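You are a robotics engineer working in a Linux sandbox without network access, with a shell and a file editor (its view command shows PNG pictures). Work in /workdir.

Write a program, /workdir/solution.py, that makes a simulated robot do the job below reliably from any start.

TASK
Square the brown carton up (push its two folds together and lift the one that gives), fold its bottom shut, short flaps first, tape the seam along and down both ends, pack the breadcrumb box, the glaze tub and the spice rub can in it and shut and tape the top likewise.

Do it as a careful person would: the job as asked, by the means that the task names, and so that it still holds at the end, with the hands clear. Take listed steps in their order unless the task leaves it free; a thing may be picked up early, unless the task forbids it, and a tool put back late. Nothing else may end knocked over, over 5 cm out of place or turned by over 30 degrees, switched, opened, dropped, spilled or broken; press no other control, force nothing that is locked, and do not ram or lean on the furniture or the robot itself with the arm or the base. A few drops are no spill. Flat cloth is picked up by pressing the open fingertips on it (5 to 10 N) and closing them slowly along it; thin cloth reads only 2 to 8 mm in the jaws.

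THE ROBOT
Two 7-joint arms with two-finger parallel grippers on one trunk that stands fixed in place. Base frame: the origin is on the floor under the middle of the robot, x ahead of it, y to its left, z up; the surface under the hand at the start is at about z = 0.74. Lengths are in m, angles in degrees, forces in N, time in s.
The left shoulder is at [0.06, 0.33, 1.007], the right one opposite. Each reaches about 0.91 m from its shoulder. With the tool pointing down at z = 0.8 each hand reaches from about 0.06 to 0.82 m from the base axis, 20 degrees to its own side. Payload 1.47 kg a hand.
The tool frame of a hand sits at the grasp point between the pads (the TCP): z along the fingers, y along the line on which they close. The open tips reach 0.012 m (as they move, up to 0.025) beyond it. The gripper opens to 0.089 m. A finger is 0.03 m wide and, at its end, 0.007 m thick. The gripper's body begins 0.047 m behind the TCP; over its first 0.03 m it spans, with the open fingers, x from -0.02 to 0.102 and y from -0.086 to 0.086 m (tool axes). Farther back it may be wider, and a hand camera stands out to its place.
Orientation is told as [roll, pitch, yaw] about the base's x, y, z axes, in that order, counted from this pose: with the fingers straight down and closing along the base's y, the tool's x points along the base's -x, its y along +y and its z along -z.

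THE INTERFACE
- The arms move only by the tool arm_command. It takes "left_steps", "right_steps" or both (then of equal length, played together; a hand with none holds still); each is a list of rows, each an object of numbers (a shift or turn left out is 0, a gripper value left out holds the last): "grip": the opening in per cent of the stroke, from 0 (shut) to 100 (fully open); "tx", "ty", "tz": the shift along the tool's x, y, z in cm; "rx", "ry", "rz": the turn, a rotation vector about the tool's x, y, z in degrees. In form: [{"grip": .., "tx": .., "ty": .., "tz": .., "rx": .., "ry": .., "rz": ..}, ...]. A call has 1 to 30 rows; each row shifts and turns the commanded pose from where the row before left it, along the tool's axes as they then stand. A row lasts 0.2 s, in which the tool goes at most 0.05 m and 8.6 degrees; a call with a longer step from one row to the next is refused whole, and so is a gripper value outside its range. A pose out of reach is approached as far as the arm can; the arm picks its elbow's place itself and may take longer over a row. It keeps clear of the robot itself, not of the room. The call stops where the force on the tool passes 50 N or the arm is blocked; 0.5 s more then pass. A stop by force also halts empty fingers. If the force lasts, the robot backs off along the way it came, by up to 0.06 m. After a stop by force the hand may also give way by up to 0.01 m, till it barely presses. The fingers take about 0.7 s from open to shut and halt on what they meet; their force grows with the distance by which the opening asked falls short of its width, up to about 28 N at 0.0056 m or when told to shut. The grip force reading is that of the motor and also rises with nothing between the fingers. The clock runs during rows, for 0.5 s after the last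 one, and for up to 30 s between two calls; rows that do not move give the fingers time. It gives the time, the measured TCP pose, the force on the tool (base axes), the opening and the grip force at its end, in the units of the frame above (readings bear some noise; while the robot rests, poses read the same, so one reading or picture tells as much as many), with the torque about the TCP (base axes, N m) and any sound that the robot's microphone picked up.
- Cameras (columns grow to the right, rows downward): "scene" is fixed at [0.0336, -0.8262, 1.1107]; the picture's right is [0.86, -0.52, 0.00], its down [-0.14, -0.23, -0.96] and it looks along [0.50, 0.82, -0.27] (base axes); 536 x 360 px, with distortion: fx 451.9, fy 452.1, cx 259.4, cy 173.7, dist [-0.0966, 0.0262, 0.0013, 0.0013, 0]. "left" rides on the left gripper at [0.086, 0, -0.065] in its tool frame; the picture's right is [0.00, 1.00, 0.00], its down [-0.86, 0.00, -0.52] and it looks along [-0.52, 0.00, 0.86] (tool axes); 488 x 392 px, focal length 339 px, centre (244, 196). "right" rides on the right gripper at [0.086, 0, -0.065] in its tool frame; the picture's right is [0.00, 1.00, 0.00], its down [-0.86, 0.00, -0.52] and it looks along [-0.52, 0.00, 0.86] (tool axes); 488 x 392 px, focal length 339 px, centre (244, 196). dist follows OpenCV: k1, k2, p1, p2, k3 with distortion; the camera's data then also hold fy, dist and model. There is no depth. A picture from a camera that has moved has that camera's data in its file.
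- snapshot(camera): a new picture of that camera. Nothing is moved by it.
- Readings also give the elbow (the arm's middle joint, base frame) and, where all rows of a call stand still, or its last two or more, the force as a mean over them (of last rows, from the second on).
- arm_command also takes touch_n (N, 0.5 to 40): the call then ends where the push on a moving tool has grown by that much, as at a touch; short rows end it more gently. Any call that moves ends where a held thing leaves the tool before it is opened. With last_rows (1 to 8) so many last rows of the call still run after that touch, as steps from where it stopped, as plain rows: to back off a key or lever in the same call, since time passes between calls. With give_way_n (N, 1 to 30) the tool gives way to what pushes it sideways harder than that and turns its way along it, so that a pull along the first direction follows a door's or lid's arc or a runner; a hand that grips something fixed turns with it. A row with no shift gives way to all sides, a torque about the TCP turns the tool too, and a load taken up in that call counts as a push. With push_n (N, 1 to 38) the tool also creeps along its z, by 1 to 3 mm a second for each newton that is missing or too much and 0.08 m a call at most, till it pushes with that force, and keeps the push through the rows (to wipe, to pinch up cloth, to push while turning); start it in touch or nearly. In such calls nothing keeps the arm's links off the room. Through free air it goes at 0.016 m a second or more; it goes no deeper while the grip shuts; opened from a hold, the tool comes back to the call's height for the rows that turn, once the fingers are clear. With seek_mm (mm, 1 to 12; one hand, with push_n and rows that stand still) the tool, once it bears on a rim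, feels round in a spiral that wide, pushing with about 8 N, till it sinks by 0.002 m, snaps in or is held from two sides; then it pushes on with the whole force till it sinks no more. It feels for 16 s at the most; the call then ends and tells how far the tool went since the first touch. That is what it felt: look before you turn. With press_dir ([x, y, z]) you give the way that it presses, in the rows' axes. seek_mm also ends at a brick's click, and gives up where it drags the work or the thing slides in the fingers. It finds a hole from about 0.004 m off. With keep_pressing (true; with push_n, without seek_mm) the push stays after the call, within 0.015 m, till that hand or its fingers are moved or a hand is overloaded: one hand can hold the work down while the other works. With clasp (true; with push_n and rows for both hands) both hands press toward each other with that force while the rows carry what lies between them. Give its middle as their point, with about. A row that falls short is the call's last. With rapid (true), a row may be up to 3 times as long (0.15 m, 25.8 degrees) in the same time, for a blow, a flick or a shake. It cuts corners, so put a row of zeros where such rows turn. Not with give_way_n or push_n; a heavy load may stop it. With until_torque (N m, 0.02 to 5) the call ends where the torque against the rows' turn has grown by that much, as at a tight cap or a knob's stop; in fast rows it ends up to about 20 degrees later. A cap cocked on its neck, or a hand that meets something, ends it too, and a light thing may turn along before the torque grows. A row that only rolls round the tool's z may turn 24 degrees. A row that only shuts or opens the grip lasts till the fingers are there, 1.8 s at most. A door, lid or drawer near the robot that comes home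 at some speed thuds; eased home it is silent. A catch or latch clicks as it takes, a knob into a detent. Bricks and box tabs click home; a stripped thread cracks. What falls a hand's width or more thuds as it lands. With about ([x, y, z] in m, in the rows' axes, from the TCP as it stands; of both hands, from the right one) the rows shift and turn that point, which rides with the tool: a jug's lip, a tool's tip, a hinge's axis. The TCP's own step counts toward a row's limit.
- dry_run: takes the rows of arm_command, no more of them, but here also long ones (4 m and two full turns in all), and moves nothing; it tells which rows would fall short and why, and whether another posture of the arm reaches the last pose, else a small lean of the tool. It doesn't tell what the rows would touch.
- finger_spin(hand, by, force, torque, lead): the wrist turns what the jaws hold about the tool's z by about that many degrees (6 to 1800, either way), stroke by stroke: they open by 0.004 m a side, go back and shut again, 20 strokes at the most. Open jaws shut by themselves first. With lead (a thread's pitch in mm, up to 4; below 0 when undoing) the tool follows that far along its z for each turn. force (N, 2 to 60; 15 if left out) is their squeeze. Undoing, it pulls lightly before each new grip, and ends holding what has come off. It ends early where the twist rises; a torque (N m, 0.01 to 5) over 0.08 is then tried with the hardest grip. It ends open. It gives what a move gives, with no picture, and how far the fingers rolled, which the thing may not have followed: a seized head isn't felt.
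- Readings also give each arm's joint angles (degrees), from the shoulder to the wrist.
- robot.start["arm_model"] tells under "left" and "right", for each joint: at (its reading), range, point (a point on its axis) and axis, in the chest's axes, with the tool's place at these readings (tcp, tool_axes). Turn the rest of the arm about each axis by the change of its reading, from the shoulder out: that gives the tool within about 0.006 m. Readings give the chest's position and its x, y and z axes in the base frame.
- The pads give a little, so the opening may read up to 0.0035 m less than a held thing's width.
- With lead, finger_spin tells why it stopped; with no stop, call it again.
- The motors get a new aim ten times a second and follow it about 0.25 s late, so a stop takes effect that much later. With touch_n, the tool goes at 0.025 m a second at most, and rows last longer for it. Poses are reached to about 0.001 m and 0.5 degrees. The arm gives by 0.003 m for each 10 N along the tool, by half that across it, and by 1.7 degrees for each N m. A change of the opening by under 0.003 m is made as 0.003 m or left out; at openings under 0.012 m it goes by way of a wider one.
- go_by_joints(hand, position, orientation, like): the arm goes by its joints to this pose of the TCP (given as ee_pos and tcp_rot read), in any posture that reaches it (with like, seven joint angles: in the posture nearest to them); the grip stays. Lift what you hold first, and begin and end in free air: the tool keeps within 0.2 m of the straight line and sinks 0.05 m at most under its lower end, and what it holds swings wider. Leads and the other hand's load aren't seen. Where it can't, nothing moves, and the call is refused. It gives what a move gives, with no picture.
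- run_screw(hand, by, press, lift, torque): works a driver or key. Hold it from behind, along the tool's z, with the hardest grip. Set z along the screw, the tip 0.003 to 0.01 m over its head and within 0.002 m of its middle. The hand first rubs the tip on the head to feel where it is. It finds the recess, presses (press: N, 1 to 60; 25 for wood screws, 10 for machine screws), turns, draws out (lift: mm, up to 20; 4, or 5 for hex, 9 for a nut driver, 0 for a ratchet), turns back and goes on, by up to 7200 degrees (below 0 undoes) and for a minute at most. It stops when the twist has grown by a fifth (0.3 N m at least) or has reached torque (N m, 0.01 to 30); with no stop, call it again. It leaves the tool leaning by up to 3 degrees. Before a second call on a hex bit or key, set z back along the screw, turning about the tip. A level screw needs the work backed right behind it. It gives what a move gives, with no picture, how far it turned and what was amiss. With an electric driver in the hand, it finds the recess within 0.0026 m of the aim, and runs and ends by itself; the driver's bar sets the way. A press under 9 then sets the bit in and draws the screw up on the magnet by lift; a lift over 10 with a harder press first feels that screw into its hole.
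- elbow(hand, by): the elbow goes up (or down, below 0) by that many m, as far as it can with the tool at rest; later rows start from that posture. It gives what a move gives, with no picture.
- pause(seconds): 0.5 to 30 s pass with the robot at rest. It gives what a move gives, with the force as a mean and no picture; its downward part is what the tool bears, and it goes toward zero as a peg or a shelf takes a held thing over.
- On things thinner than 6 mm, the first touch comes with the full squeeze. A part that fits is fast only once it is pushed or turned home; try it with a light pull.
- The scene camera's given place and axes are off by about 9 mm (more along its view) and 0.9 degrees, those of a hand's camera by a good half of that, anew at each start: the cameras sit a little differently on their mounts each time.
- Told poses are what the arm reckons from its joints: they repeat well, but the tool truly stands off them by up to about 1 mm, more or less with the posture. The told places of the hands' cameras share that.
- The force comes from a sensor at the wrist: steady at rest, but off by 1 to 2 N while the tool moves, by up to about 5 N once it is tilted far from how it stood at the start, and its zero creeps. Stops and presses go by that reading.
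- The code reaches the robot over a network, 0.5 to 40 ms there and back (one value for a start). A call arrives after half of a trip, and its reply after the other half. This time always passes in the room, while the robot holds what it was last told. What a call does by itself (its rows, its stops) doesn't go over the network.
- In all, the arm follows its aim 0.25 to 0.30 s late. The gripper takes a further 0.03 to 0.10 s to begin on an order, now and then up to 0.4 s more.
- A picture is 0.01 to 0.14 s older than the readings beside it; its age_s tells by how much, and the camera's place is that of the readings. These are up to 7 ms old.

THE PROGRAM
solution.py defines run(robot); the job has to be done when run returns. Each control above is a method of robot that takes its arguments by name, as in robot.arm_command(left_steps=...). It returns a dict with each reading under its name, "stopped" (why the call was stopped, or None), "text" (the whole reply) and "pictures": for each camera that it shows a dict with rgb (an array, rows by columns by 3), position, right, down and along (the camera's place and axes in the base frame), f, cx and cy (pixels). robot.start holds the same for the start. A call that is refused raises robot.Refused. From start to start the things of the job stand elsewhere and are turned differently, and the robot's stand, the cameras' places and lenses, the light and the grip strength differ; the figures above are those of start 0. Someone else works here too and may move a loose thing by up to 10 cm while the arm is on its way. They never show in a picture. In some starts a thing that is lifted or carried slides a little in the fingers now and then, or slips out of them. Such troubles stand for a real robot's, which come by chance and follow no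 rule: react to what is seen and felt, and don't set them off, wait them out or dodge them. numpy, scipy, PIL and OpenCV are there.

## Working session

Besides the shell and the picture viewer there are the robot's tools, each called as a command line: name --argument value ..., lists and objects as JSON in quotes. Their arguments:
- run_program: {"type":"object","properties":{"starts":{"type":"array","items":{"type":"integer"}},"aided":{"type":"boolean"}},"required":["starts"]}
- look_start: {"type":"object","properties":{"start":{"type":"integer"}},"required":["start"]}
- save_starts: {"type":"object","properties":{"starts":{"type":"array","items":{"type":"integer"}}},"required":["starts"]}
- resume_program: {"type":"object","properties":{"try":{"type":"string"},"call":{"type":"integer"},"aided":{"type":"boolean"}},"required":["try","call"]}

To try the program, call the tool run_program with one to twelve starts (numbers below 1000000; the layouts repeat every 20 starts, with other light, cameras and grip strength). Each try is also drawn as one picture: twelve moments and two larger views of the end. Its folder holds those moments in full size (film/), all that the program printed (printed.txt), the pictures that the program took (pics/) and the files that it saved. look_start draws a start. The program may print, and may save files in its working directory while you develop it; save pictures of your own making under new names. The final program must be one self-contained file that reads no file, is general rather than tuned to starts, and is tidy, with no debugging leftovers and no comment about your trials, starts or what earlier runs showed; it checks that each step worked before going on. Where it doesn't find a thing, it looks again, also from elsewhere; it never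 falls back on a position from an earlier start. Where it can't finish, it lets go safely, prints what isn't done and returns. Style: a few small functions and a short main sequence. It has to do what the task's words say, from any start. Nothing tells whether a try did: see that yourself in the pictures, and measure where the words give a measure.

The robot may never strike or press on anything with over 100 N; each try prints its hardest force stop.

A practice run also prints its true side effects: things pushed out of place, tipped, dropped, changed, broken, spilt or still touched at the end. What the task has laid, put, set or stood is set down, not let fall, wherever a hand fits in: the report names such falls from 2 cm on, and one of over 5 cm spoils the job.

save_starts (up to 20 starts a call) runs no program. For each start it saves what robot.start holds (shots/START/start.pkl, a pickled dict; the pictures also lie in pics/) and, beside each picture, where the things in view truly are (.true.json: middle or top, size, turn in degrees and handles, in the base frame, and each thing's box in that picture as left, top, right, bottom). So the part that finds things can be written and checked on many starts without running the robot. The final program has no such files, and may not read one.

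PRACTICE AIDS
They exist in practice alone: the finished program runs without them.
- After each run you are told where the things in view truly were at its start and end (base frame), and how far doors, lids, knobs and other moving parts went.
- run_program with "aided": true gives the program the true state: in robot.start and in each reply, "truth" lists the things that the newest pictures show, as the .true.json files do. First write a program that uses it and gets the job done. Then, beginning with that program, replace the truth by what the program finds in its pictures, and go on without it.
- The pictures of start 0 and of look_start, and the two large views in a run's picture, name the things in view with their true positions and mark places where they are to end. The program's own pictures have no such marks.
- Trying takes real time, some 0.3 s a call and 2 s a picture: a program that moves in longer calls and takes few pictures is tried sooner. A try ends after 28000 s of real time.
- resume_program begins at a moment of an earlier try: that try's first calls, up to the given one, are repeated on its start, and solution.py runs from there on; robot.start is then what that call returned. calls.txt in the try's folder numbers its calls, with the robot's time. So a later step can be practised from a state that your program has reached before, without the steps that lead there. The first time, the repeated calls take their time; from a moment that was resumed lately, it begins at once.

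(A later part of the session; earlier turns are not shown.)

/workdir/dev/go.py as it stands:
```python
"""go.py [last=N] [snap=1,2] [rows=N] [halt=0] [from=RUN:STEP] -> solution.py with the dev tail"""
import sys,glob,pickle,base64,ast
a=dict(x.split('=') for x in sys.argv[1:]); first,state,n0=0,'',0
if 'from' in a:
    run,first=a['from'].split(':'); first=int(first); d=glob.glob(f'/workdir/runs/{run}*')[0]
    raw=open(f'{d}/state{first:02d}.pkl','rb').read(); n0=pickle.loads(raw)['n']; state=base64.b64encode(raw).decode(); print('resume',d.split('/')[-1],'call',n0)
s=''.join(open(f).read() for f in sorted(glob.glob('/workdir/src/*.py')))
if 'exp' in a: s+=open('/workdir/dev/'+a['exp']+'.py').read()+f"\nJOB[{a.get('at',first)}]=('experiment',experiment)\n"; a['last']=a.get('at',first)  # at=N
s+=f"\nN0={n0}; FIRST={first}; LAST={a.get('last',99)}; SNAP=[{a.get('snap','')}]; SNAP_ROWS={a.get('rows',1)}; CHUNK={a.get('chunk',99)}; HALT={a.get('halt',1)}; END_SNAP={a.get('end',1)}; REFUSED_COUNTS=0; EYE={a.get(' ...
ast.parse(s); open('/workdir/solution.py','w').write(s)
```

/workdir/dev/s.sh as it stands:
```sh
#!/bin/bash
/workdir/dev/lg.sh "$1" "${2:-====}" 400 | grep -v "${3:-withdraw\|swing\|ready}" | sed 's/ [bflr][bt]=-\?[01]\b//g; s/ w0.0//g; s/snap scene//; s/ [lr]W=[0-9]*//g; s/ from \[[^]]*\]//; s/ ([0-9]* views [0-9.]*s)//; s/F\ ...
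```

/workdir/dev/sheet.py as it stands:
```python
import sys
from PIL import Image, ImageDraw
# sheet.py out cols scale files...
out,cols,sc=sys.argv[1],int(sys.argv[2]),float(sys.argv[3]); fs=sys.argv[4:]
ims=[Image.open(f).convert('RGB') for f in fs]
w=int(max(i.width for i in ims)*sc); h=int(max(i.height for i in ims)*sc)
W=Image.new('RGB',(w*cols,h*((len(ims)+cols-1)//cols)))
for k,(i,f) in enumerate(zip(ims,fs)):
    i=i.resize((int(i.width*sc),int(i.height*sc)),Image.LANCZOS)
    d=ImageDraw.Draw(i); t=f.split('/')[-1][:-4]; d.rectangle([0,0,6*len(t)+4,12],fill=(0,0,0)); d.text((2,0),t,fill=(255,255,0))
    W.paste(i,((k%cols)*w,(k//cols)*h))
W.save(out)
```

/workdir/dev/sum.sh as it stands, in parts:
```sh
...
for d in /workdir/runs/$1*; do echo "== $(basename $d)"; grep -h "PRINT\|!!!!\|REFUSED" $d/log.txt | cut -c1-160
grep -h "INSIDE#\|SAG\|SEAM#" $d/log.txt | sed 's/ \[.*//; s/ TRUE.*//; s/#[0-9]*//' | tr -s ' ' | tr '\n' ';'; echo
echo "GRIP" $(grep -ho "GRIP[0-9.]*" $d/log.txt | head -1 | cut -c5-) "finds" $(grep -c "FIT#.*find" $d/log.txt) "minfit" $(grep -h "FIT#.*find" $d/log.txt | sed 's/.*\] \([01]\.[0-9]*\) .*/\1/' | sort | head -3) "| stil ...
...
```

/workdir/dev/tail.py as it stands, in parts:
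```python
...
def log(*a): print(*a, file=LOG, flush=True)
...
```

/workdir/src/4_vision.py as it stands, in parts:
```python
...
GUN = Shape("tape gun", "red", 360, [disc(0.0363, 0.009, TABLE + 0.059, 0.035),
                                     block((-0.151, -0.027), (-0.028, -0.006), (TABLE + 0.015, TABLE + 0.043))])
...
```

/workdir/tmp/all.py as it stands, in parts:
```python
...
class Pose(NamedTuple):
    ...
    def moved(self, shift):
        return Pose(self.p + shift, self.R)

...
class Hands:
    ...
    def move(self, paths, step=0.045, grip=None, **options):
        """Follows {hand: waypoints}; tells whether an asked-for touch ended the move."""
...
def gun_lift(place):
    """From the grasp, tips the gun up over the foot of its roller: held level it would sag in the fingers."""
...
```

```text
truly, at the start (base frame, m): brown carton middle [0.486, -0.054, 0.742], turned -78.0 degrees; breadcrumb box middle [0.473, 0.236, 0.76], turned -7.0 degrees; brown carton inside top [0.442, -0.064, 0.818], turned -78.0 degrees; glaze tub middle [0.356, 0.104, 0.761], turned -39.0 degrees; spice rub can middle [0.574, 0.255, 0.758], turned 149.0 degrees; carton leaflet middle [0.756, -0.154, 0.873], turned -89.0 degrees; brown carton back top flap middle [0.605, -0.182, 0.751], turned to 0.0 degrees (shut 90.0, open 0.0); brown carton back wall middle [0.518, -0.201, 0.751], turned to 178.0 degrees (shut 90.0, open 0.0); red tape gun middle [0.452, -0.415, 0.769], turned 18.0 degrees; brown carton right bottom flap middle [0.441, -0.248, 0.744], turned to -0.0 degrees (shut 90.0, open 0.0); brown carton back bottom flap middle [0.431, -0.22, 0.751], turned to 0.0 degrees (shut 90.0, open 0.0); brown carton front top flap middle [0.573, -0.035, 0.742], turned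 to 0.0 degrees (shut 90.0, open 0.0); brown carton left top flap middle [0.562, -0.007, 0.748], turned to 0.0 degrees (shut 90.0, open 0.0); brown carton left wall middle [0.48, -0.025, 0.748], turned to 2.0 degrees (shut 90.0, open 0.0); brown carton front bottom flap middle [0.399, -0.073, 0.742], turned to 0.0 degrees (shut 90.0, open 0.0); brown carton left bottom flap middle [0.397, -0.043, 0.748], turned to 0.0 degrees (shut 90.0, open 0.0)
truly, at the end (base frame, m): brown carton middle [0.469, -0.175, 0.792], turned -166.0 degrees; brown carton back top flap middle [0.435, -0.064, 0.843], turned to 90.2 degrees (shut 90.0, open 0.0); brown carton left top flap middle [0.514, -0.086, 0.839], turned to 89.9 degrees (shut 90.0, open 0.0); brown carton right top flap middle [0.38, -0.116, 0.839], turned to 89.9 degrees (shut 90.0, open 0.0); brown carton front top flap middle [0.459, -0.138, 0.843], turned to 90.2 degrees (shut 90.0, open 0.0); brown carton back wall middle [0.426, -0.027, 0.792], turned to 92.5 degrees (shut 90.0, open 0.0); brown carton left wall middle [0.551, -0.075, 0.792], turned to 87.5 degrees (shut 90.0, open 0.0); red tape gun middle [0.46, -0.412, 0.769], turned 19.0 degrees; brown carton right wall middle [0.343, -0.127, 0.792], turned to 87.5 degrees (shut 90.0, open 0.0)
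truly, parts that move: brown carton back top flap turns from 90 (shut) to 0 (open) degrees: 0 at the start, -45.2 to 90.3 on the way, 90.2 at the end; brown carton back wall turns from 90 (shut) to 0 (open) degrees: 178 at the start, 45 to 178 on the way, 92.5 at the end; brown carton right bottom flap turns from 90 (shut) to 0 (open) degrees: -0 at the start, -0 to 134.6 on the way, 89.7 at the end; brown carton back bottom flap turns from 90 (shut) to 0 (open) degrees: 0 at the start, -2.1 to 90.3 on the way, 90 at the end; brown carton front top flap turns from 90 (shut) to 0 (open) degrees: 0 at the start, -44.2 to 90.3 on the way, 90.2 at the end; brown carton left top flap turns from 90 (shut) to 0 (open) degrees: 0 at the start, 0 to 122.2 on the way, 89.9 at the end; brown carton left wall turns from 90 (shut) to 0 (open) degrees: 2 at the start, 2 to 135.1 on the way, 87.5 at the end; brown carton front bottom flap turns from 90 (shut) to 0 (open) degrees: 0 at the start, 0 to 90.3 on the way, 90 at the end
Broke off: a thing slipped out of the left hand.
Trying to pack the spice rub can: the spice rub can is not in the carton.

start 67: the program ran to its end; ended at 914 s after 529 calls; force stops 0; side effects: none; picture: runs/071_start67/film.png
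truly, at the start (base frame, m): brown carton middle [0.363, -0.042, 0.742], turned -86.0 degrees; breadcrumb box middle [0.489, 0.178, 0.76], turned 96.0 degrees; brown carton inside top [0.318, -0.045, 0.818], turned -86.0 degrees; glaze tub middle [0.319, 0.246, 0.761], turned 2.0 degrees; spice rub can middle [0.436, 0.328, 0.758], turned 100.0 degrees; brown carton back top flap middle [0.461, -0.185, 0.751], turned to 0.0 degrees (shut 90.0, open 0.0); brown carton front top flap middle [0.452, -0.036, 0.742], turned to 0.0 degrees (shut 90.0, open 0.0); brown carton left top flap middle [0.446, -0.006, 0.748], turned to 0.0 degrees (shut 90.0, open 0.0); brown carton back wall middle [0.373, -0.191, 0.751], turned to 178.0 degrees (shut 90.0, open 0.0); carton leaflet middle [0.684, -0.098, 0.873], turned -90.0 degrees; brown carton right top flap middle [0.46, -0.216, 0.744], turned to -0.0 degrees (shut 90.0, open 0.0); brown carton left wall middle [0.361, -0.012, 0.748], turned to 2.0 degrees (shut 90.0, open 0.0); brown carton right wall middle [0.375, -0.222, 0.744], turned to 2.0 degrees (shut 90.0, open 0.0); brown carton back bottom flap middle [0.284, -0.197, 0.751], turned to 0.0 degrees (shut 90.0, open 0.0); brown carton left bottom flap middle [0.276, -0.017, 0.748], turned to 0.0 degrees (shut 90.0, open 0.0); brown carton front bottom flap middle [0.274, -0.048, 0.742], turned to 0.0 degrees (shut 90.0, open 0.0)
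truly, at the end (base frame, m): brown carton middle [0.409, -0.089, 0.792], turned -152.0 degrees; brown carton left top flap middle [0.431, 0.008, 0.839], turned to 89.9 degrees (shut 90.0, open 0.0); brown carton back top flap middle [0.349, 0.01, 0.843], turned to 90.2 degrees (shut 90.0, open 0.0); brown carton front top flap middle [0.391, -0.056, 0.843], turned to 90.2 degrees (shut 90.0, open 0.0); brown carton right top flap middle [0.308, -0.054, 0.839], turned to 89.9 degrees (shut 90.0, open 0.0); brown carton left wall middle [0.464, 0.027, 0.792], turned to 87.5 degrees (shut 90.0, open 0.0); brown carton back wall middle [0.331, 0.043, 0.792], turned to 92.5 degrees (shut 90.0, open 0.0); red tape gun middle [0.409, -0.43, 0.769], turned 11.0 degrees; brown carton right wall middle [0.275, -0.073, 0.792], turned to 87.5 degrees (shut 90.0, open 0.0)
truly, parts that move: brown carton back top flap turns from 90 (shut) to 0 (open) degrees: 0 at the start, -44.3 to 90.3 on the way, 90.2 at the end; brown carton front top flap turns from 90 (shut) to 0 (open) degrees: 0 at the start, -43.4 to 90.3 on the way, 90.2 at the end; brown carton left top flap turns from 90 (shut) to 0 (open) degrees: 0 at the start, 0 to 122.2 on the way, 89.9 at the end; brown carton back wall turns from 90 (shut) to 0 (open) degrees: 178 at the start, 45 to 178 on the way, 92.5 at the end; brown carton right top flap turns from 90 (shut) to 0 (open) degrees: -0 at the start, -0 to 124.9 on the way, 89.9 at the end; brown carton left wall turns from 90 (shut) to 0 (open) degrees: 2 at the start, 2 to 135.1 on the way, 87.5 at the end; brown carton right wall turns from 90 (shut) to 0 (open) degrees: 2 at the start, 2 to 135 on the way, 87.5 at the end; brown carton back bottom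 flap turns from 90 (shut) to 0 (open) degrees: 0 at the start, -2.1 to 90.3 on the way, 90 at the end

start 68: the program ran to its end; ended at 957 s after 541 calls; force stops 0; side effects: none; picture: runs/071_start68/film.png
truly, at the start (base frame, m): brown carton middle [0.36, -0.031, 0.742], turned -67.0 degrees; breadcrumb box middle [0.497, 0.169, 0.76], turned 166.0 degrees; brown carton inside top [0.319, -0.048, 0.818], turned -67.0 degrees; glaze tub middle [0.511, 0.288, 0.761], turned 110.0 degrees; spice rub can middle [0.377, 0.236, 0.758], turned 2.0 degrees; brown carton left wall middle [0.348, -0.003, 0.748], turned to 2.0 degrees (shut 90.0, open 0.0); brown carton back wall middle [0.417, -0.169, 0.751], turned to 178.0 degrees (shut 90.0, open 0.0); brown carton left top flap middle [0.427, 0.03, 0.748], turned to 0.0 degrees (shut 90.0, open 0.0); brown carton front top flap middle [0.442, 0.003, 0.742], turned to 0.0 degrees (shut 90.0, open 0.0); brown carton left bottom flap middle [0.27, -0.035, 0.748], turned to 0.0 degrees (shut 90.0, open 0.0); brown carton back top flap middle [0.499, -0.135, 0.751], turned to 0.0 degrees (shut 90.0, open 0.0); brown carton front bottom flap middle [0.278, -0.065, 0.742], turned to 0.0 degrees (shut 90.0, open 0.0); brown carton back bottom flap middle [0.335, -0.203, 0.751], turned to 0.0 degrees (shut 90.0, open 0.0); brown carton right wall middle [0.429, -0.197, 0.744], turned to 2.0 degrees (shut 90.0, open 0.0); brown carton right top flap middle [0.507, -0.164, 0.744], turned to -0.0 degrees (shut 90.0, open 0.0); brown carton right bottom flap middle [0.35, -0.23, 0.744], turned to -0.0 degrees (shut 90.0, open 0.0)
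truly, at the end (base frame, m): brown carton middle [0.434, -0.131, 0.792], turned -158.0 degrees; brown carton back top flap middle [0.386, -0.026, 0.843], turned to 90.2 degrees (shut 90.0, open 0.0); brown carton left top flap middle [0.468, -0.037, 0.839], turned to 89.9 degrees (shut 90.0, open 0.0); brown carton front top flap middle [0.42, -0.096, 0.843], turned to 90.2 degrees (shut 90.0, open 0.0); brown carton right top flap middle [0.339, -0.085, 0.839], turned to 89.9 degrees (shut 90.0, open 0.0); brown carton back wall middle [0.372, 0.01, 0.792], turned to 92.3 degrees (shut 90.0, open 0.0); brown carton left wall middle [0.503, -0.021, 0.792], turned to 87.7 degrees (shut 90.0, open 0.0); red tape gun middle [0.487, -0.451, 0.769], turned 15.0 degrees; brown carton right wall middle [0.304, -0.1, 0.792], turned to 87.7 degrees (shut 90.0, open 0.0)
truly, parts that move: brown carton left wall turns from 90 (shut) to 0 (open) degrees: 2 at the start, 2 to 135.1 on the way, 87.7 at the end; brown carton back wall turns from 90 (shut) to 0 (open) degrees: 178 at the start, 45 to 178 on the way, 92.3 at the end; brown carton left top flap turns from 90 (shut) to 0 (open) degrees: 0 at the start, 0 to 123 on the way, 89.9 at the end; brown carton front top flap turns from 90 (shut) to 0 (open) degrees: 0 at the start, -44.6 to 90.3 on the way, 90.2 at the end; brown carton left bottom flap turns from 90 (shut) to 0 (open) degrees: 0 at the start, 0 to 131.7 on the way, 89.7 at the end; brown carton back top flap turns from 90 (shut) to 0 (open) degrees: 0 at the start, -46.4 to 90.3 on the way, 90.2 at the end; brown carton front bottom flap turns from 90 (shut) to 0 (open) degrees: 0 at the start, 0 to 90.3 on the way, 90 at the end; brown carton back bottom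 flap turns from 90 (shut) to 0 (open) degrees: 0 at the start, -2.1 to 90.3 on the way, 90 at the end

start 69: the program ran to its end; ended at 899 s after 523 calls; force stops 0; side effects: none; picture: runs/071_start69/film.png
truly, at the start (base frame, m): brown carton middle [0.4, -0.106, 0.742], turned -103.0 degrees; breadcrumb box middle [0.364, 0.116, 0.76], turned -106.0 degrees; brown carton inside top [0.356, -0.095, 0.818], turned -103.0 degrees; glaze tub middle [0.506, 0.123, 0.761], turned -120.0 degrees; spice rub can middle [0.343, 0.245, 0.758], turned 16.0 degrees; brown carton back top flap middle [0.452, -0.272, 0.751], turned to 0.0 degrees (shut 90.0, open 0.0); brown carton front top flap middle [0.486, -0.126, 0.742], turned to 0.0 degrees (shut 90.0, open 0.0); red tape gun middle [0.524, -0.465, 0.769], turned 10.0 degrees; brown carton left top flap middle [0.489, -0.095, 0.748], turned to 0.0 degrees (shut 90.0, open 0.0); brown carton back wall middle [0.366, -0.252, 0.751], turned to 178.0 degrees (shut 90.0, open 0.0); carton leaflet middle [0.782, -0.107, 0.873], turned -106.0 degrees; brown carton left wall middle [0.406, -0.076, 0.748], turned to 2.0 degrees (shut 90.0, open 0.0); brown carton back bottom flap middle [0.279, -0.231, 0.751], turned to 0.0 degrees (shut 90.0, open 0.0); brown carton front bottom flap middle [0.313, -0.085, 0.742], turned to 0.0 degrees (shut 90.0, open 0.0); brown carton left bottom flap middle [0.324, -0.057, 0.748], turned to 0.0 degrees (shut 90.0, open 0.0)
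truly, at the end (base frame, m): brown carton middle [0.486, -0.182, 0.792], turned -170.0 degrees; brown carton back top flap middle [0.459, -0.07, 0.843], turned to 90.2 degrees (shut 90.0, open 0.0); brown carton right top flap middle [0.401, -0.118, 0.839], turned to 89.9 degrees (shut 90.0, open 0.0); brown carton left top flap middle [0.537, -0.096, 0.839], turned to 89.9 degrees (shut 90.0, open 0.0); brown carton front top flap middle [0.479, -0.145, 0.843], turned to 90.2 degrees (shut 90.0, open 0.0); brown carton back wall middle [0.452, -0.032, 0.792], turned to 92.3 degrees (shut 90.0, open 0.0); brown carton right wall middle [0.364, -0.126, 0.792], turned to 87.7 degrees (shut 90.0, open 0.0); brown carton left wall middle [0.574, -0.088, 0.792], turned to 87.7 degrees (shut 90.0, open 0.0); red tape gun middle [0.528, -0.464, 0.769], turned 11.0 degrees
truly, parts that move: brown carton back top flap turns from 90 (shut) to 0 (open) degrees: 0 at the start, -43.9 to 90.3 on the way, 90.2 at the end; brown carton front top flap turns from 90 (shut) to 0 (open) degrees: 0 at the start, -42.7 to 90.3 on the way, 90.2 at the end; brown carton left top flap turns from 90 (shut) to 0 (open) degrees: 0 at the start, 0 to 123.8 on the way, 89.9 at the end; brown carton back wall turns from 90 (shut) to 0 (open) degrees: 178 at the start, 45 to 178 on the way, 92.3 at the end; brown carton left wall turns from 90 (shut) to 0 (open) degrees: 2 at the start, 2 to 135.1 on the way, 87.7 at the end; brown carton back bottom flap turns from 90 (shut) to 0 (open) degrees: 0 at the start, -2.1 to 90.3 on the way, 90 at the end; brown carton front bottom flap turns from 90 (shut) to 0 (open) degrees: 0 at the start, 0 to 90.3 on the way, 90 at the end; brown carton left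 bottom flap turns from 90 (shut) to 0 (open) degrees: 0 at the start, 0 to 133.9 on the way, 89.7 at the end

start 70: the program ran to its end; ended at 479 s after 272 calls; force stops 0; side effects: kit gun is still touched; picture: runs/071_start70/film.png
truly, at the start (base frame, m): breadcrumb box middle [0.265, 0.249, 0.76], turned -168.0 degrees; brown carton inside top [0.349, -0.008, 0.818], turned -94.0 degrees; glaze tub middle [0.411, 0.372, 0.761], turned 154.0 degrees; spice rub can middle [0.547, 0.333, 0.758], turned -40.0 degrees; brown carton left top flap middle [0.481, 0.014, 0.748], turned to 0.0 degrees (shut 90.0, open 0.0); brown carton front top flap middle [0.483, -0.017, 0.742], turned to 0.0 degrees (shut 90.0, open 0.0); brown carton left wall middle [0.396, 0.019, 0.748], turned to 2.0 degrees (shut 90.0, open 0.0); carton leaflet middle [0.684, -0.048, 0.873], turned -90.0 degrees; brown carton left bottom flap middle [0.311, 0.025, 0.748], turned to 0.0 degrees (shut 90.0, open 0.0); brown carton back top flap middle [0.473, -0.166, 0.751], turned to 0.0 degrees (shut 90.0, open 0.0); brown carton front bottom flap middle [0.305, -0.005, 0.742], turned to 0.0 degrees (shut 90.0, open 0.0); brown carton back wall middle [0.384, -0.16, 0.751], turned to 178.0 degrees (shut 90.0, open 0.0); brown carton back bottom flap middle [0.295, -0.154, 0.751], turned to 0.0 degrees (shut 90.0, open 0.0); red tape gun middle [0.409, -0.384, 0.769], turned 10.0 degrees
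truly, at the end (base frame, m): brown carton middle [0.356, -0.001, 0.866], turned -157.0 degrees; breadcrumb box middle [0.265, 0.249, 0.76], turned -168.0 degrees; brown carton inside top [0.387, -0.072, 0.911], turned -157.0 degrees; glaze tub middle [0.411, 0.372, 0.761], turned 154.0 degrees; spice rub can middle [0.547, 0.333, 0.758], turned -40.0 degrees; brown carton back bottom flap middle [0.397, -0.109, 0.917], turned to 90.1 degrees (shut 90.0, open 0.0); brown carton back wall middle [0.412, -0.144, 0.866], turned to 92.3 degrees (shut 90.0, open 0.0); brown carton right bottom flap middle [0.321, -0.101, 0.913], turned to 90.0 degrees (shut 90.0, open 0.0); brown carton left bottom flap middle [0.446, -0.044, 0.913], turned to 90.0 degrees (shut 90.0, open 0.0); brown carton front bottom flap middle [0.371, -0.036, 0.917], turned to 90.3 degrees (shut 90.0, open 0.0); brown carton right wall middle [0.286, -0.115, 0.866], turned to 87.7 degrees (shut 90.0, open 0.0); brown carton left wall middle [0.482, -0.03, 0.866], turned to 87.7 degrees (shut 90.0, open 0.0); brown carton back top flap middle [0.412, -0.144, 0.778], turned to 1.1 degrees (shut 90.0, open 0.0)
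truly, parts that move: brown carton left top flap turns from 90 (shut) to 0 (open) degrees: 0 at the start, 0 to 0 on the way, 0 at the end; brown carton front top flap turns from 90 (shut) to 0 (open) degrees: 0 at the start, -1.5 to 0.9 on the way, -0.3 at the end; brown carton left wall turns from 90 (shut) to 0 (open) degrees: 2 at the start, 2 to 135.1 on the way, 87.7 at the end; brown carton left bottom flap turns from 90 (shut) to 0 (open) degrees: 0 at the start, 0 to 125.2 on the way, 90 at the end; brown carton back top flap turns from 90 (shut) to 0 (open) degrees: 0 at the start, 0 to 3.9 on the way, 1.1 at the end; brown carton front bottom flap turns from 90 (shut) to 0 (open) degrees: 0 at the start, 0 to 90.3 on the way, 90.3 at the end; brown carton back wall turns from 90 (shut) to 0 (open) degrees: 178 at the start, 45 to 178 on the way, 92.3 at the end; brown carton back bottom flap turns from 90 (shut) to 0 (open) degrees: 0 at the start, -2 to 90.3 on the way, 90.1 at the end
Trying to tape the bottom: a thing slipped out of the right hand.
Trying to put the tape gun back: a thing slipped out of the right hand.
Trying to put the tape gun back: a thing slipped out of the right hand.
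Trying to put the tape gun back: the right arm has no posture for its next path.
Trying to put the tape gun back: the right arm has no posture for its next path.
Trying to put the tape gun back: the right arm has no posture for its next path.
Not done: put the tape gun back; lay the carton over; stand it top up; spread the top's long flaps; pack the breadcrumb box; pack the glaze tub; pack the spice rub can; raise the top's long flaps; fold the top's short flaps; turn the top's seam to the tape gun; fold the top's long flaps; tape the top; put the tape gun back

start 71: the program ran to its end; ended at 873 s after 498 calls; force stops 0; side effects: none; picture: runs/071_start71/film.png
truly, at the start (base frame, m): brown carton middle [0.467, -0.042, 0.742], turned -124.0 degrees; breadcrumb box middle [0.315, 0.184, 0.76], turned 2.0 degrees; brown carton inside top [0.43, -0.017, 0.818], turned -124.0 degrees; glaze tub middle [0.529, 0.207, 0.761], turned 138.0 degrees; spice rub can middle [0.636, 0.268, 0.758], turned 76.0 degrees; brown carton left wall middle [0.484, -0.017, 0.748], turned to 2.0 degrees (shut 90.0, open 0.0); brown carton left top flap middle [0.554, -0.065, 0.748], turned to 0.0 degrees (shut 90.0, open 0.0); brown carton back wall middle [0.383, -0.166, 0.751], turned to 178.0 degrees (shut 90.0, open 0.0); brown carton front top flap middle [0.541, -0.092, 0.742], turned to 0.0 degrees (shut 90.0, open 0.0); brown carton left bottom flap middle [0.414, 0.031, 0.748], turned to 0.0 degrees (shut 90.0, open 0.0); brown carton front bottom flap middle [0.394, 0.008, 0.742], turned to 0.0 degrees (shut 90.0, open 0.0); brown carton back top flap middle [0.456, -0.216, 0.751], turned to 0.0 degrees (shut 90.0, open 0.0); brown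 carton back bottom flap middle [0.309, -0.116, 0.751], turned to 0.0 degrees (shut 90.0, open 0.0); carton leaflet middle [0.738, -0.011, 0.873], turned -86.0 degrees; red tape gun middle [0.518, -0.391, 0.769], turned 7.0 degrees
truly, at the end (base frame, m): brown carton middle [0.452, -0.163, 0.792], turned -163.0 degrees; breadcrumb box middle [0.427, -0.093, 0.763], turned 107.0 degrees; brown carton front top flap middle [0.443, -0.134, 0.866], turned to 52.8 degrees (shut 90.0, open 0.0); brown carton left top flap middle [0.493, -0.072, 0.84], turned to 88.7 degrees (shut 90.0, open 0.0); brown carton right top flap middle [0.36, -0.109, 0.84], turned to 88.7 degrees (shut 90.0, open 0.0); brown carton back top flap middle [0.41, -0.047, 0.866], turned to 53.1 degrees (shut 90.0, open 0.0)
truly, parts that move: brown carton left wall turns from 90 (shut) to 0 (open) degrees: 2 at the start, 2 to 135.1 on the way, 87.6 at the end; brown carton left top flap turns from 90 (shut) to 0 (open) degrees: 0 at the start, 0 to 122.6 on the way, 88.7 at the end; brown carton back wall turns from 90 (shut) to 0 (open) degrees: 178 at the start, 45 to 178 on the way, 92.4 at the end; brown carton front top flap turns from 90 (shut) to 0 (open) degrees: 0 at the start, -42.7 to 89.7 on the way, 52.8 at the end; brown carton left bottom flap turns from 90 (shut) to 0 (open) degrees: 0 at the start, 0 to 127 on the way, 89.7 at the end; brown carton front bottom flap turns from 90 (shut) to 0 (open) degrees: 0 at the start, 0 to 90.3 on the way, 90 at the end; brown carton back top flap turns from 90 (shut) to 0 (open) degrees: 0 at the start, -44.6 to 90.3 on the way, 53.1 at the end; brown carton back bottom flap turns from 90 (shut) to 0 (open) degrees: 0 at the start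, -2.2 to 90.3 on the way, 90 at the end
Trying to tape the top: a thing slipped out of the right hand.
Trying to tape the top: the right arm has no posture for its next path.
Trying to tape the top: the right arm has no posture for its next path.
Trying to tape the top: the right arm has no posture for its next path.
Trying to tape the top: the right arm has no posture for its next path.
Not done: tape the top; put the tape gun back
```

```bash
cd /workdir
for s in 57 70 71; do echo "=== $s"; grep -n "!!!!" runs/071_start$s/log.txt | head -1; L=$(grep -n "!!!!" runs/071_start$s/log.txt | head -1 | cut -d: -f1); sed -n "$((L-7)),$((L))p" runs/071_start$s/log.txt | cut -c1-260; grep "FIT#.*tape gun" runs/071_start$s/log.txt | sed 's/.*TRUE//' | uniq | tail -5; done; cat tmp/fake.txt | cut -c1-150 | head -30
```

```text
=== 57
681:!!!! Trouble('a thing slipped out of the right hand') 
   FIT#158 tape>bring_gun>still_there tape gun[0/1] 0.96 [ 0.624 -0.379  6.24 ] from [ 0.621 -0.382  5.721] (1 views 0.0s) TRUE [0.626, -0.379, 0.769] yaw=6.0 tilt=0
491 881.4 tape>bring_gun right=7 touch_n=5 |L [0.403 -0.128 0.865] F[0.4 3.4 16.8] w73.6 |R [0.589 -0.401 0.77 ] F[-0.2 -0.3 -0.3] w44.9
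492 snap right
   FIT#159 tape>bring_gun>still_there tape gun[0/1] 0.91 [ 0.626 -0.378  5.994] from [ 0.623 -0.38   5.98 ] (1 views 0.0s) TRUE [0.626, -0.379, 0.769] yaw=6.0 tilt=0
493 882.7 tape>bring_gun>take>shift right=1 |L [0.403 -0.128 0.865] F[0.4 3.5 16.6] w73.6 |R [0.589 -0.401 0.769] F[0.4 -0.3 -0.3] w21.9 GRIP26.7
494 snap right
495 889.0 tape>bring_gun right=30 |L [0.403 -0.129 0.869] F[0.5 1.6 7.8] w72.1 |R [0.611 -0.256 1.105] F[2.3 -0.8 -0.9] w0.0 STOP stopped in row 27 (right hand): the held thing left the tool; the commanded pose is now the measured one heard: thud
!!!! Trouble('a thing slipped out of the right hand') 
 
 [0.783, -0.319, 0.789] yaw=157.0 tilt=90
 
 [0.783, -0.319, 0.789] yaw=157.0 tilt=90
 
=== 70
271:!!!! Trouble('a thing slipped out of the right hand') 
199 333.5 tape>run_gun>press>shift right=1 |L [0.375 -0.007 0.944] F[-1.6 -0.4 14.4] w54.2 |R [0.174 -0.157 1.056] F[-4.4 -0.6 -3.1] w21.8 ROLLER 122 -13 e46
200 334.3 tape>run_gun>press>shift right=1 |L [0.376 -0.007 0.944] F[-0.6 -0.6 14.2] w54.2 |R [0.177 -0.156 1.057] F[-5.6 -1.7 -2.7] w22.2 ROLLER 121 -12 e46 heard: rip
201 335.2 tape>run_gun>press>shift right=1 |L [0.376 -0.007 0.944] F[-1.  0.1 14.5] w54.2 |R [0.179 -0.155 1.056] F[-5.4 -2.4 -2.4] w22.6 ROLLER 119 -14 e46
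202 338.8 tape>run_gun right=15 |L [0.376 -0.007 0.944] F[0.6 0.1 13.6] w54.2 |R [0.198 -0.147 1.026] F[-8.1 -3.2 -0.7] w22.6 ROLLER 119 -56 e54 heard: rip, snap
203 340.0 tape>run_gun right=3 |L [0.376 -0.007 0.944] F[-0.1 0.7 13.9] w54.2 |R [0.175 -0.157 1.029] F[-1.5 -0.1 -3.6] w21.8 ROLLER 150 -55 e56
204 345.9 tape>run_gun>lay_gun_down right=27 |L [0.376 -0.007 0.944] F[0.3 0. 14. ] w54.2 |R [0.378 -0.406 0.895] F[-1.6 0.5 -3.7] w21.8 ROLLER -20 -123 e26
205 350.3 tape>run_gun>lay_gun_down right=12 touch_n=12 |L [0.376 -0.006 0.945] F[-0.2 0.8 2.9] w53.0 |R [0.378 -0.405 0.812] F[-0.6 0.2 0.4] w0.0 ROLLER -35 -150 e11 STOP stopped in row 8 (right hand): the held thing left the tool; the commanded pose is now t
!!!! Trouble('a thing slipped out of the right hand') 
 [0.397, -0.351, 0.769] yaw=-15.0 tilt=0
 [0.398, -0.376, 0.769] yaw=-15.0 tilt=0
 [0.167, -0.221, 0.769] yaw=-76.0 tilt=0
 [0.167, -0.22, 0.769] yaw=-76.0 tilt=0
 [0.166, -0.219, 0.769] yaw=-75.0 tilt=0
=== 71
577:!!!! Trouble('a thing slipped out of the right hand') 
   FIT#85 tape>bring_gun>still_there tape gun[0/1] 0.97 [ 0.52  -0.39   7.898] from [ 0.52  -0.39   7.958] (1 views 0.0s) TRUE [0.517, -0.389, 0.769] yaw=8.0 tilt=0
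460 800.6 tape>bring_gun right=7 touch_n=5 |L [0.355 -0.114 0.864] F[-0.5 3.3 16.6] w74.2 |R [0.487 -0.412 0.768] F[0.1 -0.4 -0.3] w43.9
461 snap right
   FIT#86 tape>bring_gun>still_there tape gun[0/1] 0.91 [ 0.524 -0.389  7.912] from [ 0.52  -0.39   7.928] (1 views 0.0s) TRUE [0.517, -0.389, 0.769] yaw=8.0 tilt=0
462 802.2 tape>bring_gun>take>shift right=1 |L [0.355 -0.114 0.864] F[-0.4 3.1 16.3] w74.2 |R [0.487 -0.412 0.77 ] F[-0.7 -0.5 1.9] w22.1 GRIP27.1
463 snap right
464 808.1 tape>bring_gun right=30 |L [0.355 -0.115 0.868] F[-0.6 1.2 8. ] w72.9 |R [0.564 -0.267 1.106] F[-0.5 -0.2 0.4] w0.0 STOP stopped in row 24 (right hand): the held thing left the tool; the commanded pose is now the measured one
!!!! Trouble('a thing slipped out of the right hand') 
 [0.518, -0.391, 0.769] yaw=7.0 tilt=0
 [0.517, -0.389, 0.769] yaw=8.0 tilt=0
 
 [0.599, -0.122, 0.769] yaw=-95.0 tilt=0
 0 S=0.39 -0.11 F=0.37 -0.11 W=0.40 -0.05 -157 6R:4 8L:11 18R:4 t=671 b(0.25,0.15)R-13>180/4s g(0.48,0.17)L-90>90/5s s(0.39,0.21)L-45>-90/0s
 1 S=0.44 -0.17 F=0.41 -0.13 W=0.44 -0.11 -167 8LEAFl6:20 18R:4 t=671 b(0.47,0.09)L10>0/0s g(0.63,0.36)L90>90/5s s(0.36,0.25)L-45>-90/0s
 2 S=0.38 -0.11 F=0.36 -0.12 W=0.39 -0.06 -157 1L:5 6R:4 8L:14 16L:5 18R:4 t=662 b(0.27,0.13)L66>0/4s g(0.44,0.13)L-90>90/6s s(0.43,0.24)L-45>-90/0s
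 3 S=0.48 -0.11 F=0.46 -0.13 W=0.49 -0.11 -172 t=638 b(0.41,0.24)L-94>0/0s g(0.40,0.09)L0>90/4s s(0.60,0.10)L-45>-90/1s
 4 S=0.48 -0.11 F=0.46 -0.11 W=0.49 -0.11 -172 t=644 b(0.52,0.40)L-6>0/4s g(0.53,0.20)L-45>90/0s s(0.38,0.39)L-45>-90/0s
 5 S=0.42 -0.16 F=0.40 -0.14 W=0.43 -0.10 -164 18R:4 t=647 b(0.39,0.12)L56>0/0s g(0.49,0.09)L-45>90/5s s(0.60,0.22)L-45>-90/0s
 6 S=0.44 -0.11 F=0.42 -0.12 W=0.45 -0.11 -168 2L:5 11L:7 13L:5 18R:4 t=655 b(0.47,0.24)L-7>-180/3s g(0.36,0.10)L0>90/4s s(0.57,0.25)L-90>-90/4s
 7 S=0.37 -0.11 F=0.35 -0.11 W=0.38 -0.03 -153 2R:5 6R:5 6gun0.135 8L:7 18L:5 18LEAFr6:25 t=659 b(0.49,0.18)L96>0/0s g(0.32,0.25)L-45>90/7s s(0.44,0.3
 8 S=0.40 -0.11 F=0.38 -0.11 W=0.41 -0.07 -160 1L:6 18R:4 t=657 b(0.50,0.17)L-14>-180/4s g(0.51,0.29)L0>90/5s s(0.38,0.24)L-45>-90/0s
 9 S=0.45 -0.13 F=0.43 -0.14 W=0.47 -0.11 -170 2L:5 t=642 b(0.36,0.12)L74>0/0s g(0.51,0.12)L0>90/6s s(0.34,0.24)L-45>-90/0s
10 S=0.37 -0.11 F=0.35 -0.11 W=0.38 -0.03 -153 2R:5 6R:5 6gun0.136 8L:7 11L:11 18L:5 18LEAFr6:25 t=667 b(0.27,0.25)L-168>0/4s g(0.41,0.37)L0>90/7s s(0
11 S=0.43 -0.11 F=0.41 -0.11 W=0.44 -0.09 -165 1R:6 18R:4 t=665 b(0.32,0.18)L-178>0/4s g(0.53,0.21)L-45>90/0s s(0.64,0.27)L90>-90/1s
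12 S=0.52 -0.15 F=0.47 -0.12 W=0.49 -0.11 -172 t=639 b(0.47,0.11)L9>0/0s g(0.45,0.20)L90>90/5s s(0.67,0.19)L-45>-90/0s
13 S=0.51 -0.12 F=0.47 -0.16 W=0.49 -0.11 -172 t=660 b(0.42,0.08)L53>0/5s g(0.57,0.11)L-45>90/6s s(0.49,0.22)L-90>-90/4s
14 S=0.42 -0.11 F=0.40 -0.11 W=0.43 -0.10 -165 13L:5 18R:5 t=660 b(0.60,0.26)L-118>0/0s g(0.45,0.16)L-90>90/1s s(0.28,0.26)L0>-90/6s
15 S=0.48 -0.11 F=0.46 -0.13 W=0.49 -0.11 -172 t=662 b(0.34,0.10)L-181>0/5s g(0.39,0.20)L45>90/6s s(0.56,0.23)L-45>-90/0s
16 S=0.41 -0.11 F=0.39 -0.13 W=0.42 -0.07 -161 18R:4 t=650 b(0.51,0.21)L146>0/3s g(0.30,0.21)L-45>90/6s s(0.32,0.09)L0>-90/0s
17 S=0.48 -0.11 F=0.46 -0.11 W=0.49 -0.11 -172 t=644 b(0.51,0.35)L-5>-180/4s g(0.70,0.24)L90>90/2s s(0.58,0.17)L-45>-90/0s
18 S=0.42 -0.12 F=0.40 -0.11 W=0.43 -0.09 -163 8L:5 18R:4 t=649 b(0.31,0.14)L98>0/0s g(0.44,0.14)L-45>90/0s s(0.36,0.24)L-45>-90/0s
19 S=0.48 -0.11 F=0.46 -0.11 W=0.49 -0.11 -172 t=648 b(0.54,0.36)L10>-180/1s g(0.37,0.25)L-45>90/1s s(0.49,0.27)L-45>-90/0s
```

```bash
cd /workdir; L=271; sed -n "$L,\$p" runs/071_start70/log.txt | grep -v "withdraw\|swing\|snap \|views_from" | sed 's/|L [^|]*|/|/; s/ from \[[^]]*\]//; s/ ([0-9]* views [0-9.]*s)//' | cut -c1-230 | head -40
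for s in 57 70 71; do ls runs/071_start$s/pics/*scene.png | tail -1; done
python3 dev/sheet.py tmp/a.png 3 0.8 $(for s in 57 70 71; do ls runs/071_start$s/pics/*scene.png | tail -1; done) $(grep "FIT#.*tape gun.*0.783" runs/071_start57/log.txt | head -1 | sed 's/.*FIT#\([0-9]*\).*/\1/' >/dev/null; echo) ; grep -n "FIT#.*tape gun" runs/071_start57/log.txt | sed -n '8,22p' | sed 's/ from \[[^]]*\]//' | cut -c1-200; grep "FIT#.*tape gun" runs/071_start71/log.txt | tail -3 | cut -c1-220
```

```text
!!!! Trouble('a thing slipped out of the right hand') 
PRINT Trying to tape the bottom: a thing slipped out of the right hand.
207 351.5 let_go left=3 right=3 |R [0.385 -0.412 0.841] F[-0.9 0.3 -0.2] w0.0
==== 6 tape the bottom (after call 208)
   FIT#52 tape>find>identify carton[0/1] 0.93 [   0.383   -0.074 -157.285] TRUE  mid=[ 0.383 -0.073  0.866] yaw=-157.0 tilt=90 bb=90 bt=1 bW=92 fb=90 ft=-0 lb=90 lW=88 rb=90 rt=-0 rW=88
==== 7 put the tape gun back (after call 214)
   FIT#53 put_gun_back>find>identify tape gun[0/2] 0.88 [ 0.413 -0.382 40.895] TRUE [0.397, -0.351, 0.769] yaw=-15.0 tilt=0
   FIT#54 put_gun_back>find>identify tape gun[0/1] 0.97 [  0.398  -0.35  -14.612] TRUE [0.397, -0.351, 0.769] yaw=-15.0 tilt=0
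   FIT#55 put_gun_back>find>identify tape gun[0/1] 0.97 [  0.398  -0.351 -14.93 ] TRUE [0.397, -0.351, 0.769] yaw=-15.0 tilt=0
   FIT#56 put_gun_back>find>identify tape gun[0/1] 0.33 [   0.367   -0.369 -163.15 ] TRUE [0.397, -0.351, 0.769] yaw=-15.0 tilt=0
   FIT#57 put_gun_back>find>identify tape gun[0/1] 0.38 [ 0.398 -0.347  7.25 ] TRUE [0.397, -0.351, 0.769] yaw=-15.0 tilt=0
223 376.0 put_gun_back>ready right=5 |R [0.273 -0.335 1.044] F[-0.3 0.1 0.2] w40.2
   FIT#58 put_gun_back>still_there tape gun[0/1] 0.94 [  0.397  -0.352 -15.152] TRUE [0.397, -0.351, 0.769] yaw=-15.0 tilt=0
225 388.9 put_gun_back right=14 touch_n=5 |R [0.273 -0.335 0.773] F[-0.5 -0.1 0.4] w40.2 STRAIN12 q[29 -54 -85 179 -64 40 29]
   FIT#59 put_gun_back>still_there tape gun[0/1] 0.96 [  0.403  -0.354 -15.844] TRUE [0.397, -0.351, 0.769] yaw=-15.0 tilt=0
227 391.1 put_gun_back>take>shift right=1 |R [0.273 -0.335 0.773] F[-0.3 -0.3 0.3] w21.8 STRAIN12 q[29 -54 -85 179 -64 40 30] GRIP21.9
228 392.6 put_gun_back right=30 |R [0.273 -0.368 0.843] F[-0.7 -0.2 -0.1] w0.0 STRAIN8 q[21 -70 -61 174 -46 64 26] STOP stopped in row 6 (right hand): the held thing left the tool; the commanded pose is now the measured one
!!!! Trouble('a thing slipped out of the right hand') 
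PRINT Trying to put the tape gun back: a thing slipped out of the right hand.
230 393.9 let_go right=3 |R [0.27 -0.375 0.872] F[-0.1 0.2 0.6] w0.0
==== 7 put the tape gun back (after call 231)
   FIT#60 put_gun_back>find>identify tape gun[0/2] 0.97 [  0.399  -0.375 -14.379] TRUE [0.398, -0.376, 0.769] yaw=-15.0 tilt=0
239 408.8 put_gun_back>ready right=5 |R [0.273 -0.36  1.043] F[-0.2 0. -0.3] w40.2
   FIT#61 put_gun_back>still_there tape gun[0/1] 0.94 [  0.398  -0.377 -15.049] TRUE [0.398, -0.376, 0.769] yaw=-15.0 tilt=0
241 421.8 put_gun_back right=14 touch_n=5 |R [0.274 -0.36  0.773] F[-0.8 0.1 0.3] w40.2 STRAIN8 q[28 -58 -88 175 -64 46 25]
   FIT#62 put_gun_back>still_there tape gun[0/1] 0.96 [  0.402  -0.38  -15.865] TRUE [0.398, -0.376, 0.769] yaw=-15.0 tilt=0
243 424.4 put_gun_back>take>shift right=1 |R [0.273 -0.36  0.773] F[-1. -0.6 -0.2] w21.8 STRAIN9 q[28 -58 -87 175 -65 46 26] GRIP22.1
244 428.1 put_gun_back right=30 |R [0.283 -0.37  1.059] F[-0.3 0.4 0. ] w0.0 STOP stopped in row 16 (right hand): the held thing left the tool; the commanded pose is now the measured one
!!!! Trouble('a thing slipped out of the right hand') 
PRINT Trying to put the tape gun back: a thing slipped out of the right hand.
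==== 7 put the tape gun back (after call 246)
   FIT#63 put_gun_back>find>identify tape gun[1/2] 0.02 [  0.41   -0.393 -12.418] TRUE [0.167, -0.221, 0.769] yaw=-76.0 tilt=0
   FIT#64 put_gun_back>find>identify tape gun[0/1] 0.96 [  0.171  -0.222 -76.133] TRUE [0.167, -0.221, 0.769] yaw=-76.0 tilt=0
   FIT#65 put_gun_back>find>identify tape gun[0/1] 0.34 [ 0.155 -0.194 94.621] TRUE [0.167, -0.221, 0.769] yaw=-76.0 tilt=0
   FIT#66 put_gun_back>find>identify tape gun[0/1] 0.34 [  0.171  -0.216 -39.485] TRUE [0.167, -0.221, 0.769] yaw=-76.0 tilt=0
   FIT#67 put_gun_back>find>identify tape gun[0/1] 0.24 [  0.142  -0.185 122.367] TRUE [0.167, -0.221, 0.769] yaw=-76.0 tilt=0
!!!! Trouble('the right arm has no posture for its next path') 
PRINT Trying to put the tape gun back: the right arm has no posture for its next path.
==== 7 put the tape gun back (after call 254)
   FIT#68 put_gun_back>find>identify tape gun[0/2] 0.96 [  0.169  -0.219 -75.479] TRUE [0.167, -0.22, 0.769] yaw=-76.0 tilt=0
runs/071_start57/pics/637_scene.png
runs/071_start70/pics/306_scene.png
runs/071_start71/pics/541_scene.png
674:   FIT#158 tape>bring_gun>still_there tape gun[0/1] 0.96 [ 0.624 -0.379  6.24 ] (1 views 0.0s) TRUE [0.626, -0.379, 0.769] yaw=6.0 tilt=0
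677:   FIT#159 tape>bring_gun>still_there tape gun[0/1] 0.91 [ 0.626 -0.378  5.994] (1 views 0.0s) TRUE [0.626, -0.379, 0.769] yaw=6.0 tilt=0
692:   FIT#160 tape>put_gun_back>find>identify tape gun[1/2] 0.01 [ 0.632 -0.383  6.331] (2 views 0.1s) TRUE [0.783, -0.319, 0.789] yaw=157.0 tilt=90
693:   FIT#161 tape>put_gun_back>find>identify tape gun[0/1] 0.46 [  0.874  -0.363 141.609] (2 views 0.0s) TRUE [0.783, -0.319, 0.789] yaw=157.0 tilt=90
710:   FIT#162 tape>put_gun_back>find><genexpr>>identify tape gun[1/2] 0.00 [ 0.624 -0.361 -1.137] (6 views 0.3s) TRUE 
711:   FIT#163 tape>put_gun_back>find><genexpr>>identify tape gun[0/1] 0.73 [ 0.864 -0.375 94.164] (6 views 0.1s) TRUE 
712:   FIT#164 tape>put_gun_back>find><genexpr>>identify tape gun[0/2] 0.16 [ 0.623 -0.38   5.98 ] (3 views 0.1s) TRUE 
713:   FIT#165 tape>put_gun_back>find><genexpr>>identify tape gun[1/2] 0.00 [ 0.624 -0.361 -1.137] (3 views 0.1s) TRUE 
714:   FIT#166 tape>put_gun_back>find><genexpr>>identify tape gun[0/1] 0.69 [ 0.84  -0.372 63.863] (3 views 0.0s) TRUE 
726:   FIT#167 tape>put_gun_back>find>identify tape gun[1/2] 0.01 [ 0.623 -0.384  6.702] (2 views 0.1s) TRUE [0.783, -0.319, 0.789] yaw=157.0 tilt=90
727:   FIT#168 tape>put_gun_back>find>identify tape gun[0/1] 0.40 [  0.874  -0.365 132.318] (2 views 0.0s) TRUE [0.783, -0.319, 0.789] yaw=157.0 tilt=90
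744:   FIT#169 tape>put_gun_back>find><genexpr>>identify tape gun[1/2] 0.00 [ 0.622 -0.398  5.735] (6 views 0.3s) TRUE 
745:   FIT#170 tape>put_gun_back>find><genexpr>>identify tape gun[0/1] 0.73 [ 0.863 -0.375 94.022] (6 views 0.1s) TRUE 
746:   FIT#171 tape>put_gun_back>find><genexpr>>identify tape gun[0/2] 0.13 [ 0.623 -0.38   5.98 ] (3 views 0.1s) TRUE 
747:   FIT#172 tape>put_gun_back>find><genexpr>>identify tape gun[1/2] 0.00 [ 0.622 -0.398  5.735] (3 views 0.1s) TRUE 
   FIT#92 tape>put_gun_back>find>identify tape gun[0/2] 0.97 [  0.6    -0.122 -94.883] from [  0.6    -0.121 -95.518] (2 views 0.1s) TRUE [0.599, -0.122, 0.769] yaw=-95.0 tilt=0
   FIT#93 tape>put_gun_back>find>identify tape gun[0/2] 0.97 [  0.6    -0.121 -94.751] from [  0.6    -0.122 -94.883] (2 views 0.1s) TRUE [0.599, -0.122, 0.769] yaw=-95.0 tilt=0
   FIT#94 tape>put_gun_back>find>identify tape gun[0/2] 0.97 [  0.6    -0.121 -95.083] from [  0.6    -0.121 -94.751] (2 views 0.1s) TRUE [0.599, -0.122, 0.769] yaw=-95.0 tilt=0
```

View /workdir/tmp/a.png

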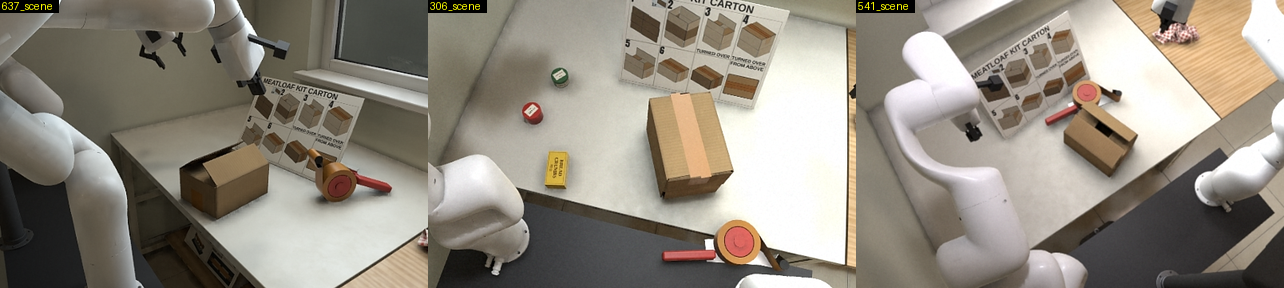

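```bash
cd /workdir
grep -n "SAG\|GRIP\|lay_gun_down" runs/071_start70/log.txt | sed 's/|L [^|]*|/|/' | cut -c1-200 | head; sed -n 203,207p runs/071_start70/calls.txt | cut -c1-150
cat > dev/x3.py <<'E'

def experiment(scene):
    hands = scene.hands
    hands.holding_down.add("left")
    home = gun_lift(scene.places[GUN.name])[::-1]
    hands.robot.snapshot(camera="right"); hands.robot.snapshot(camera="scene")
    for pose in [*home[1:], home[-1].moved(-Z * 0.01)]:
        hands.move({"right": [pose]}, touch_n=12)
        hands.robot.snapshot(camera="right"); g = TRUTH.get('red tape gun') or {}
        log('   GUN', g.get('centre'), g.get('yaw'), g.get('tilt'), 'T', hands.reading['right_wrist_torque'])
        hands.robot.snapshot(camera="scene")
E
python3 dev/go.py from=071_start70:6 exp=x3 shows=0
```

```text
141:96 174.8 turn_seam>swivel>carry>take>shift right=1 |R [0.421 -0.108 0.978] F[-0.1 -0.1 0.3] w3.5 GRIP19.3
227:163 272.9 tape>bring_gun>take>shift right=1 |R [0.378 -0.407 0.769] F[0.5 0. 0.5] w21.8 GRIP21.7
232:   SAG 0.0 TRUE tilt 91
269:204 345.9 tape>run_gun>lay_gun_down right=27 |R [0.378 -0.406 0.895] F[-1.6 0.5 -3.7] w21.8 ROLLER -20 -123 e26
270:205 350.3 tape>run_gun>lay_gun_down right=12 touch_n=12 |R [0.378 -0.405 0.812] F[-0.6 0.2 0.4] w0.0 ROLLER -35 -150 e11 STOP stopped in row 8 (right hand): the held thing left the tool; the comma
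304:227 391.1 put_gun_back>take>shift right=1 |R [0.273 -0.335 0.773] F[-0.3 -0.3 0.3] w21.8 STRAIN12 q[29 -54 -85 179 -64 40 30] GRIP21.9
326:243 424.4 put_gun_back>take>shift right=1 |R [0.273 -0.36  0.773] F[-1. -0.6 -0.2] w21.8 STRAIN9 q[28 -58 -87 175 -65 46 26] GRIP22.1
203 340.0 s arm_command
204 345.9 s arm_command
205 350.3 s arm_command
206 350.3 s snapshot
207 351.5 s arm_command
resume 071_start70 call 141
```

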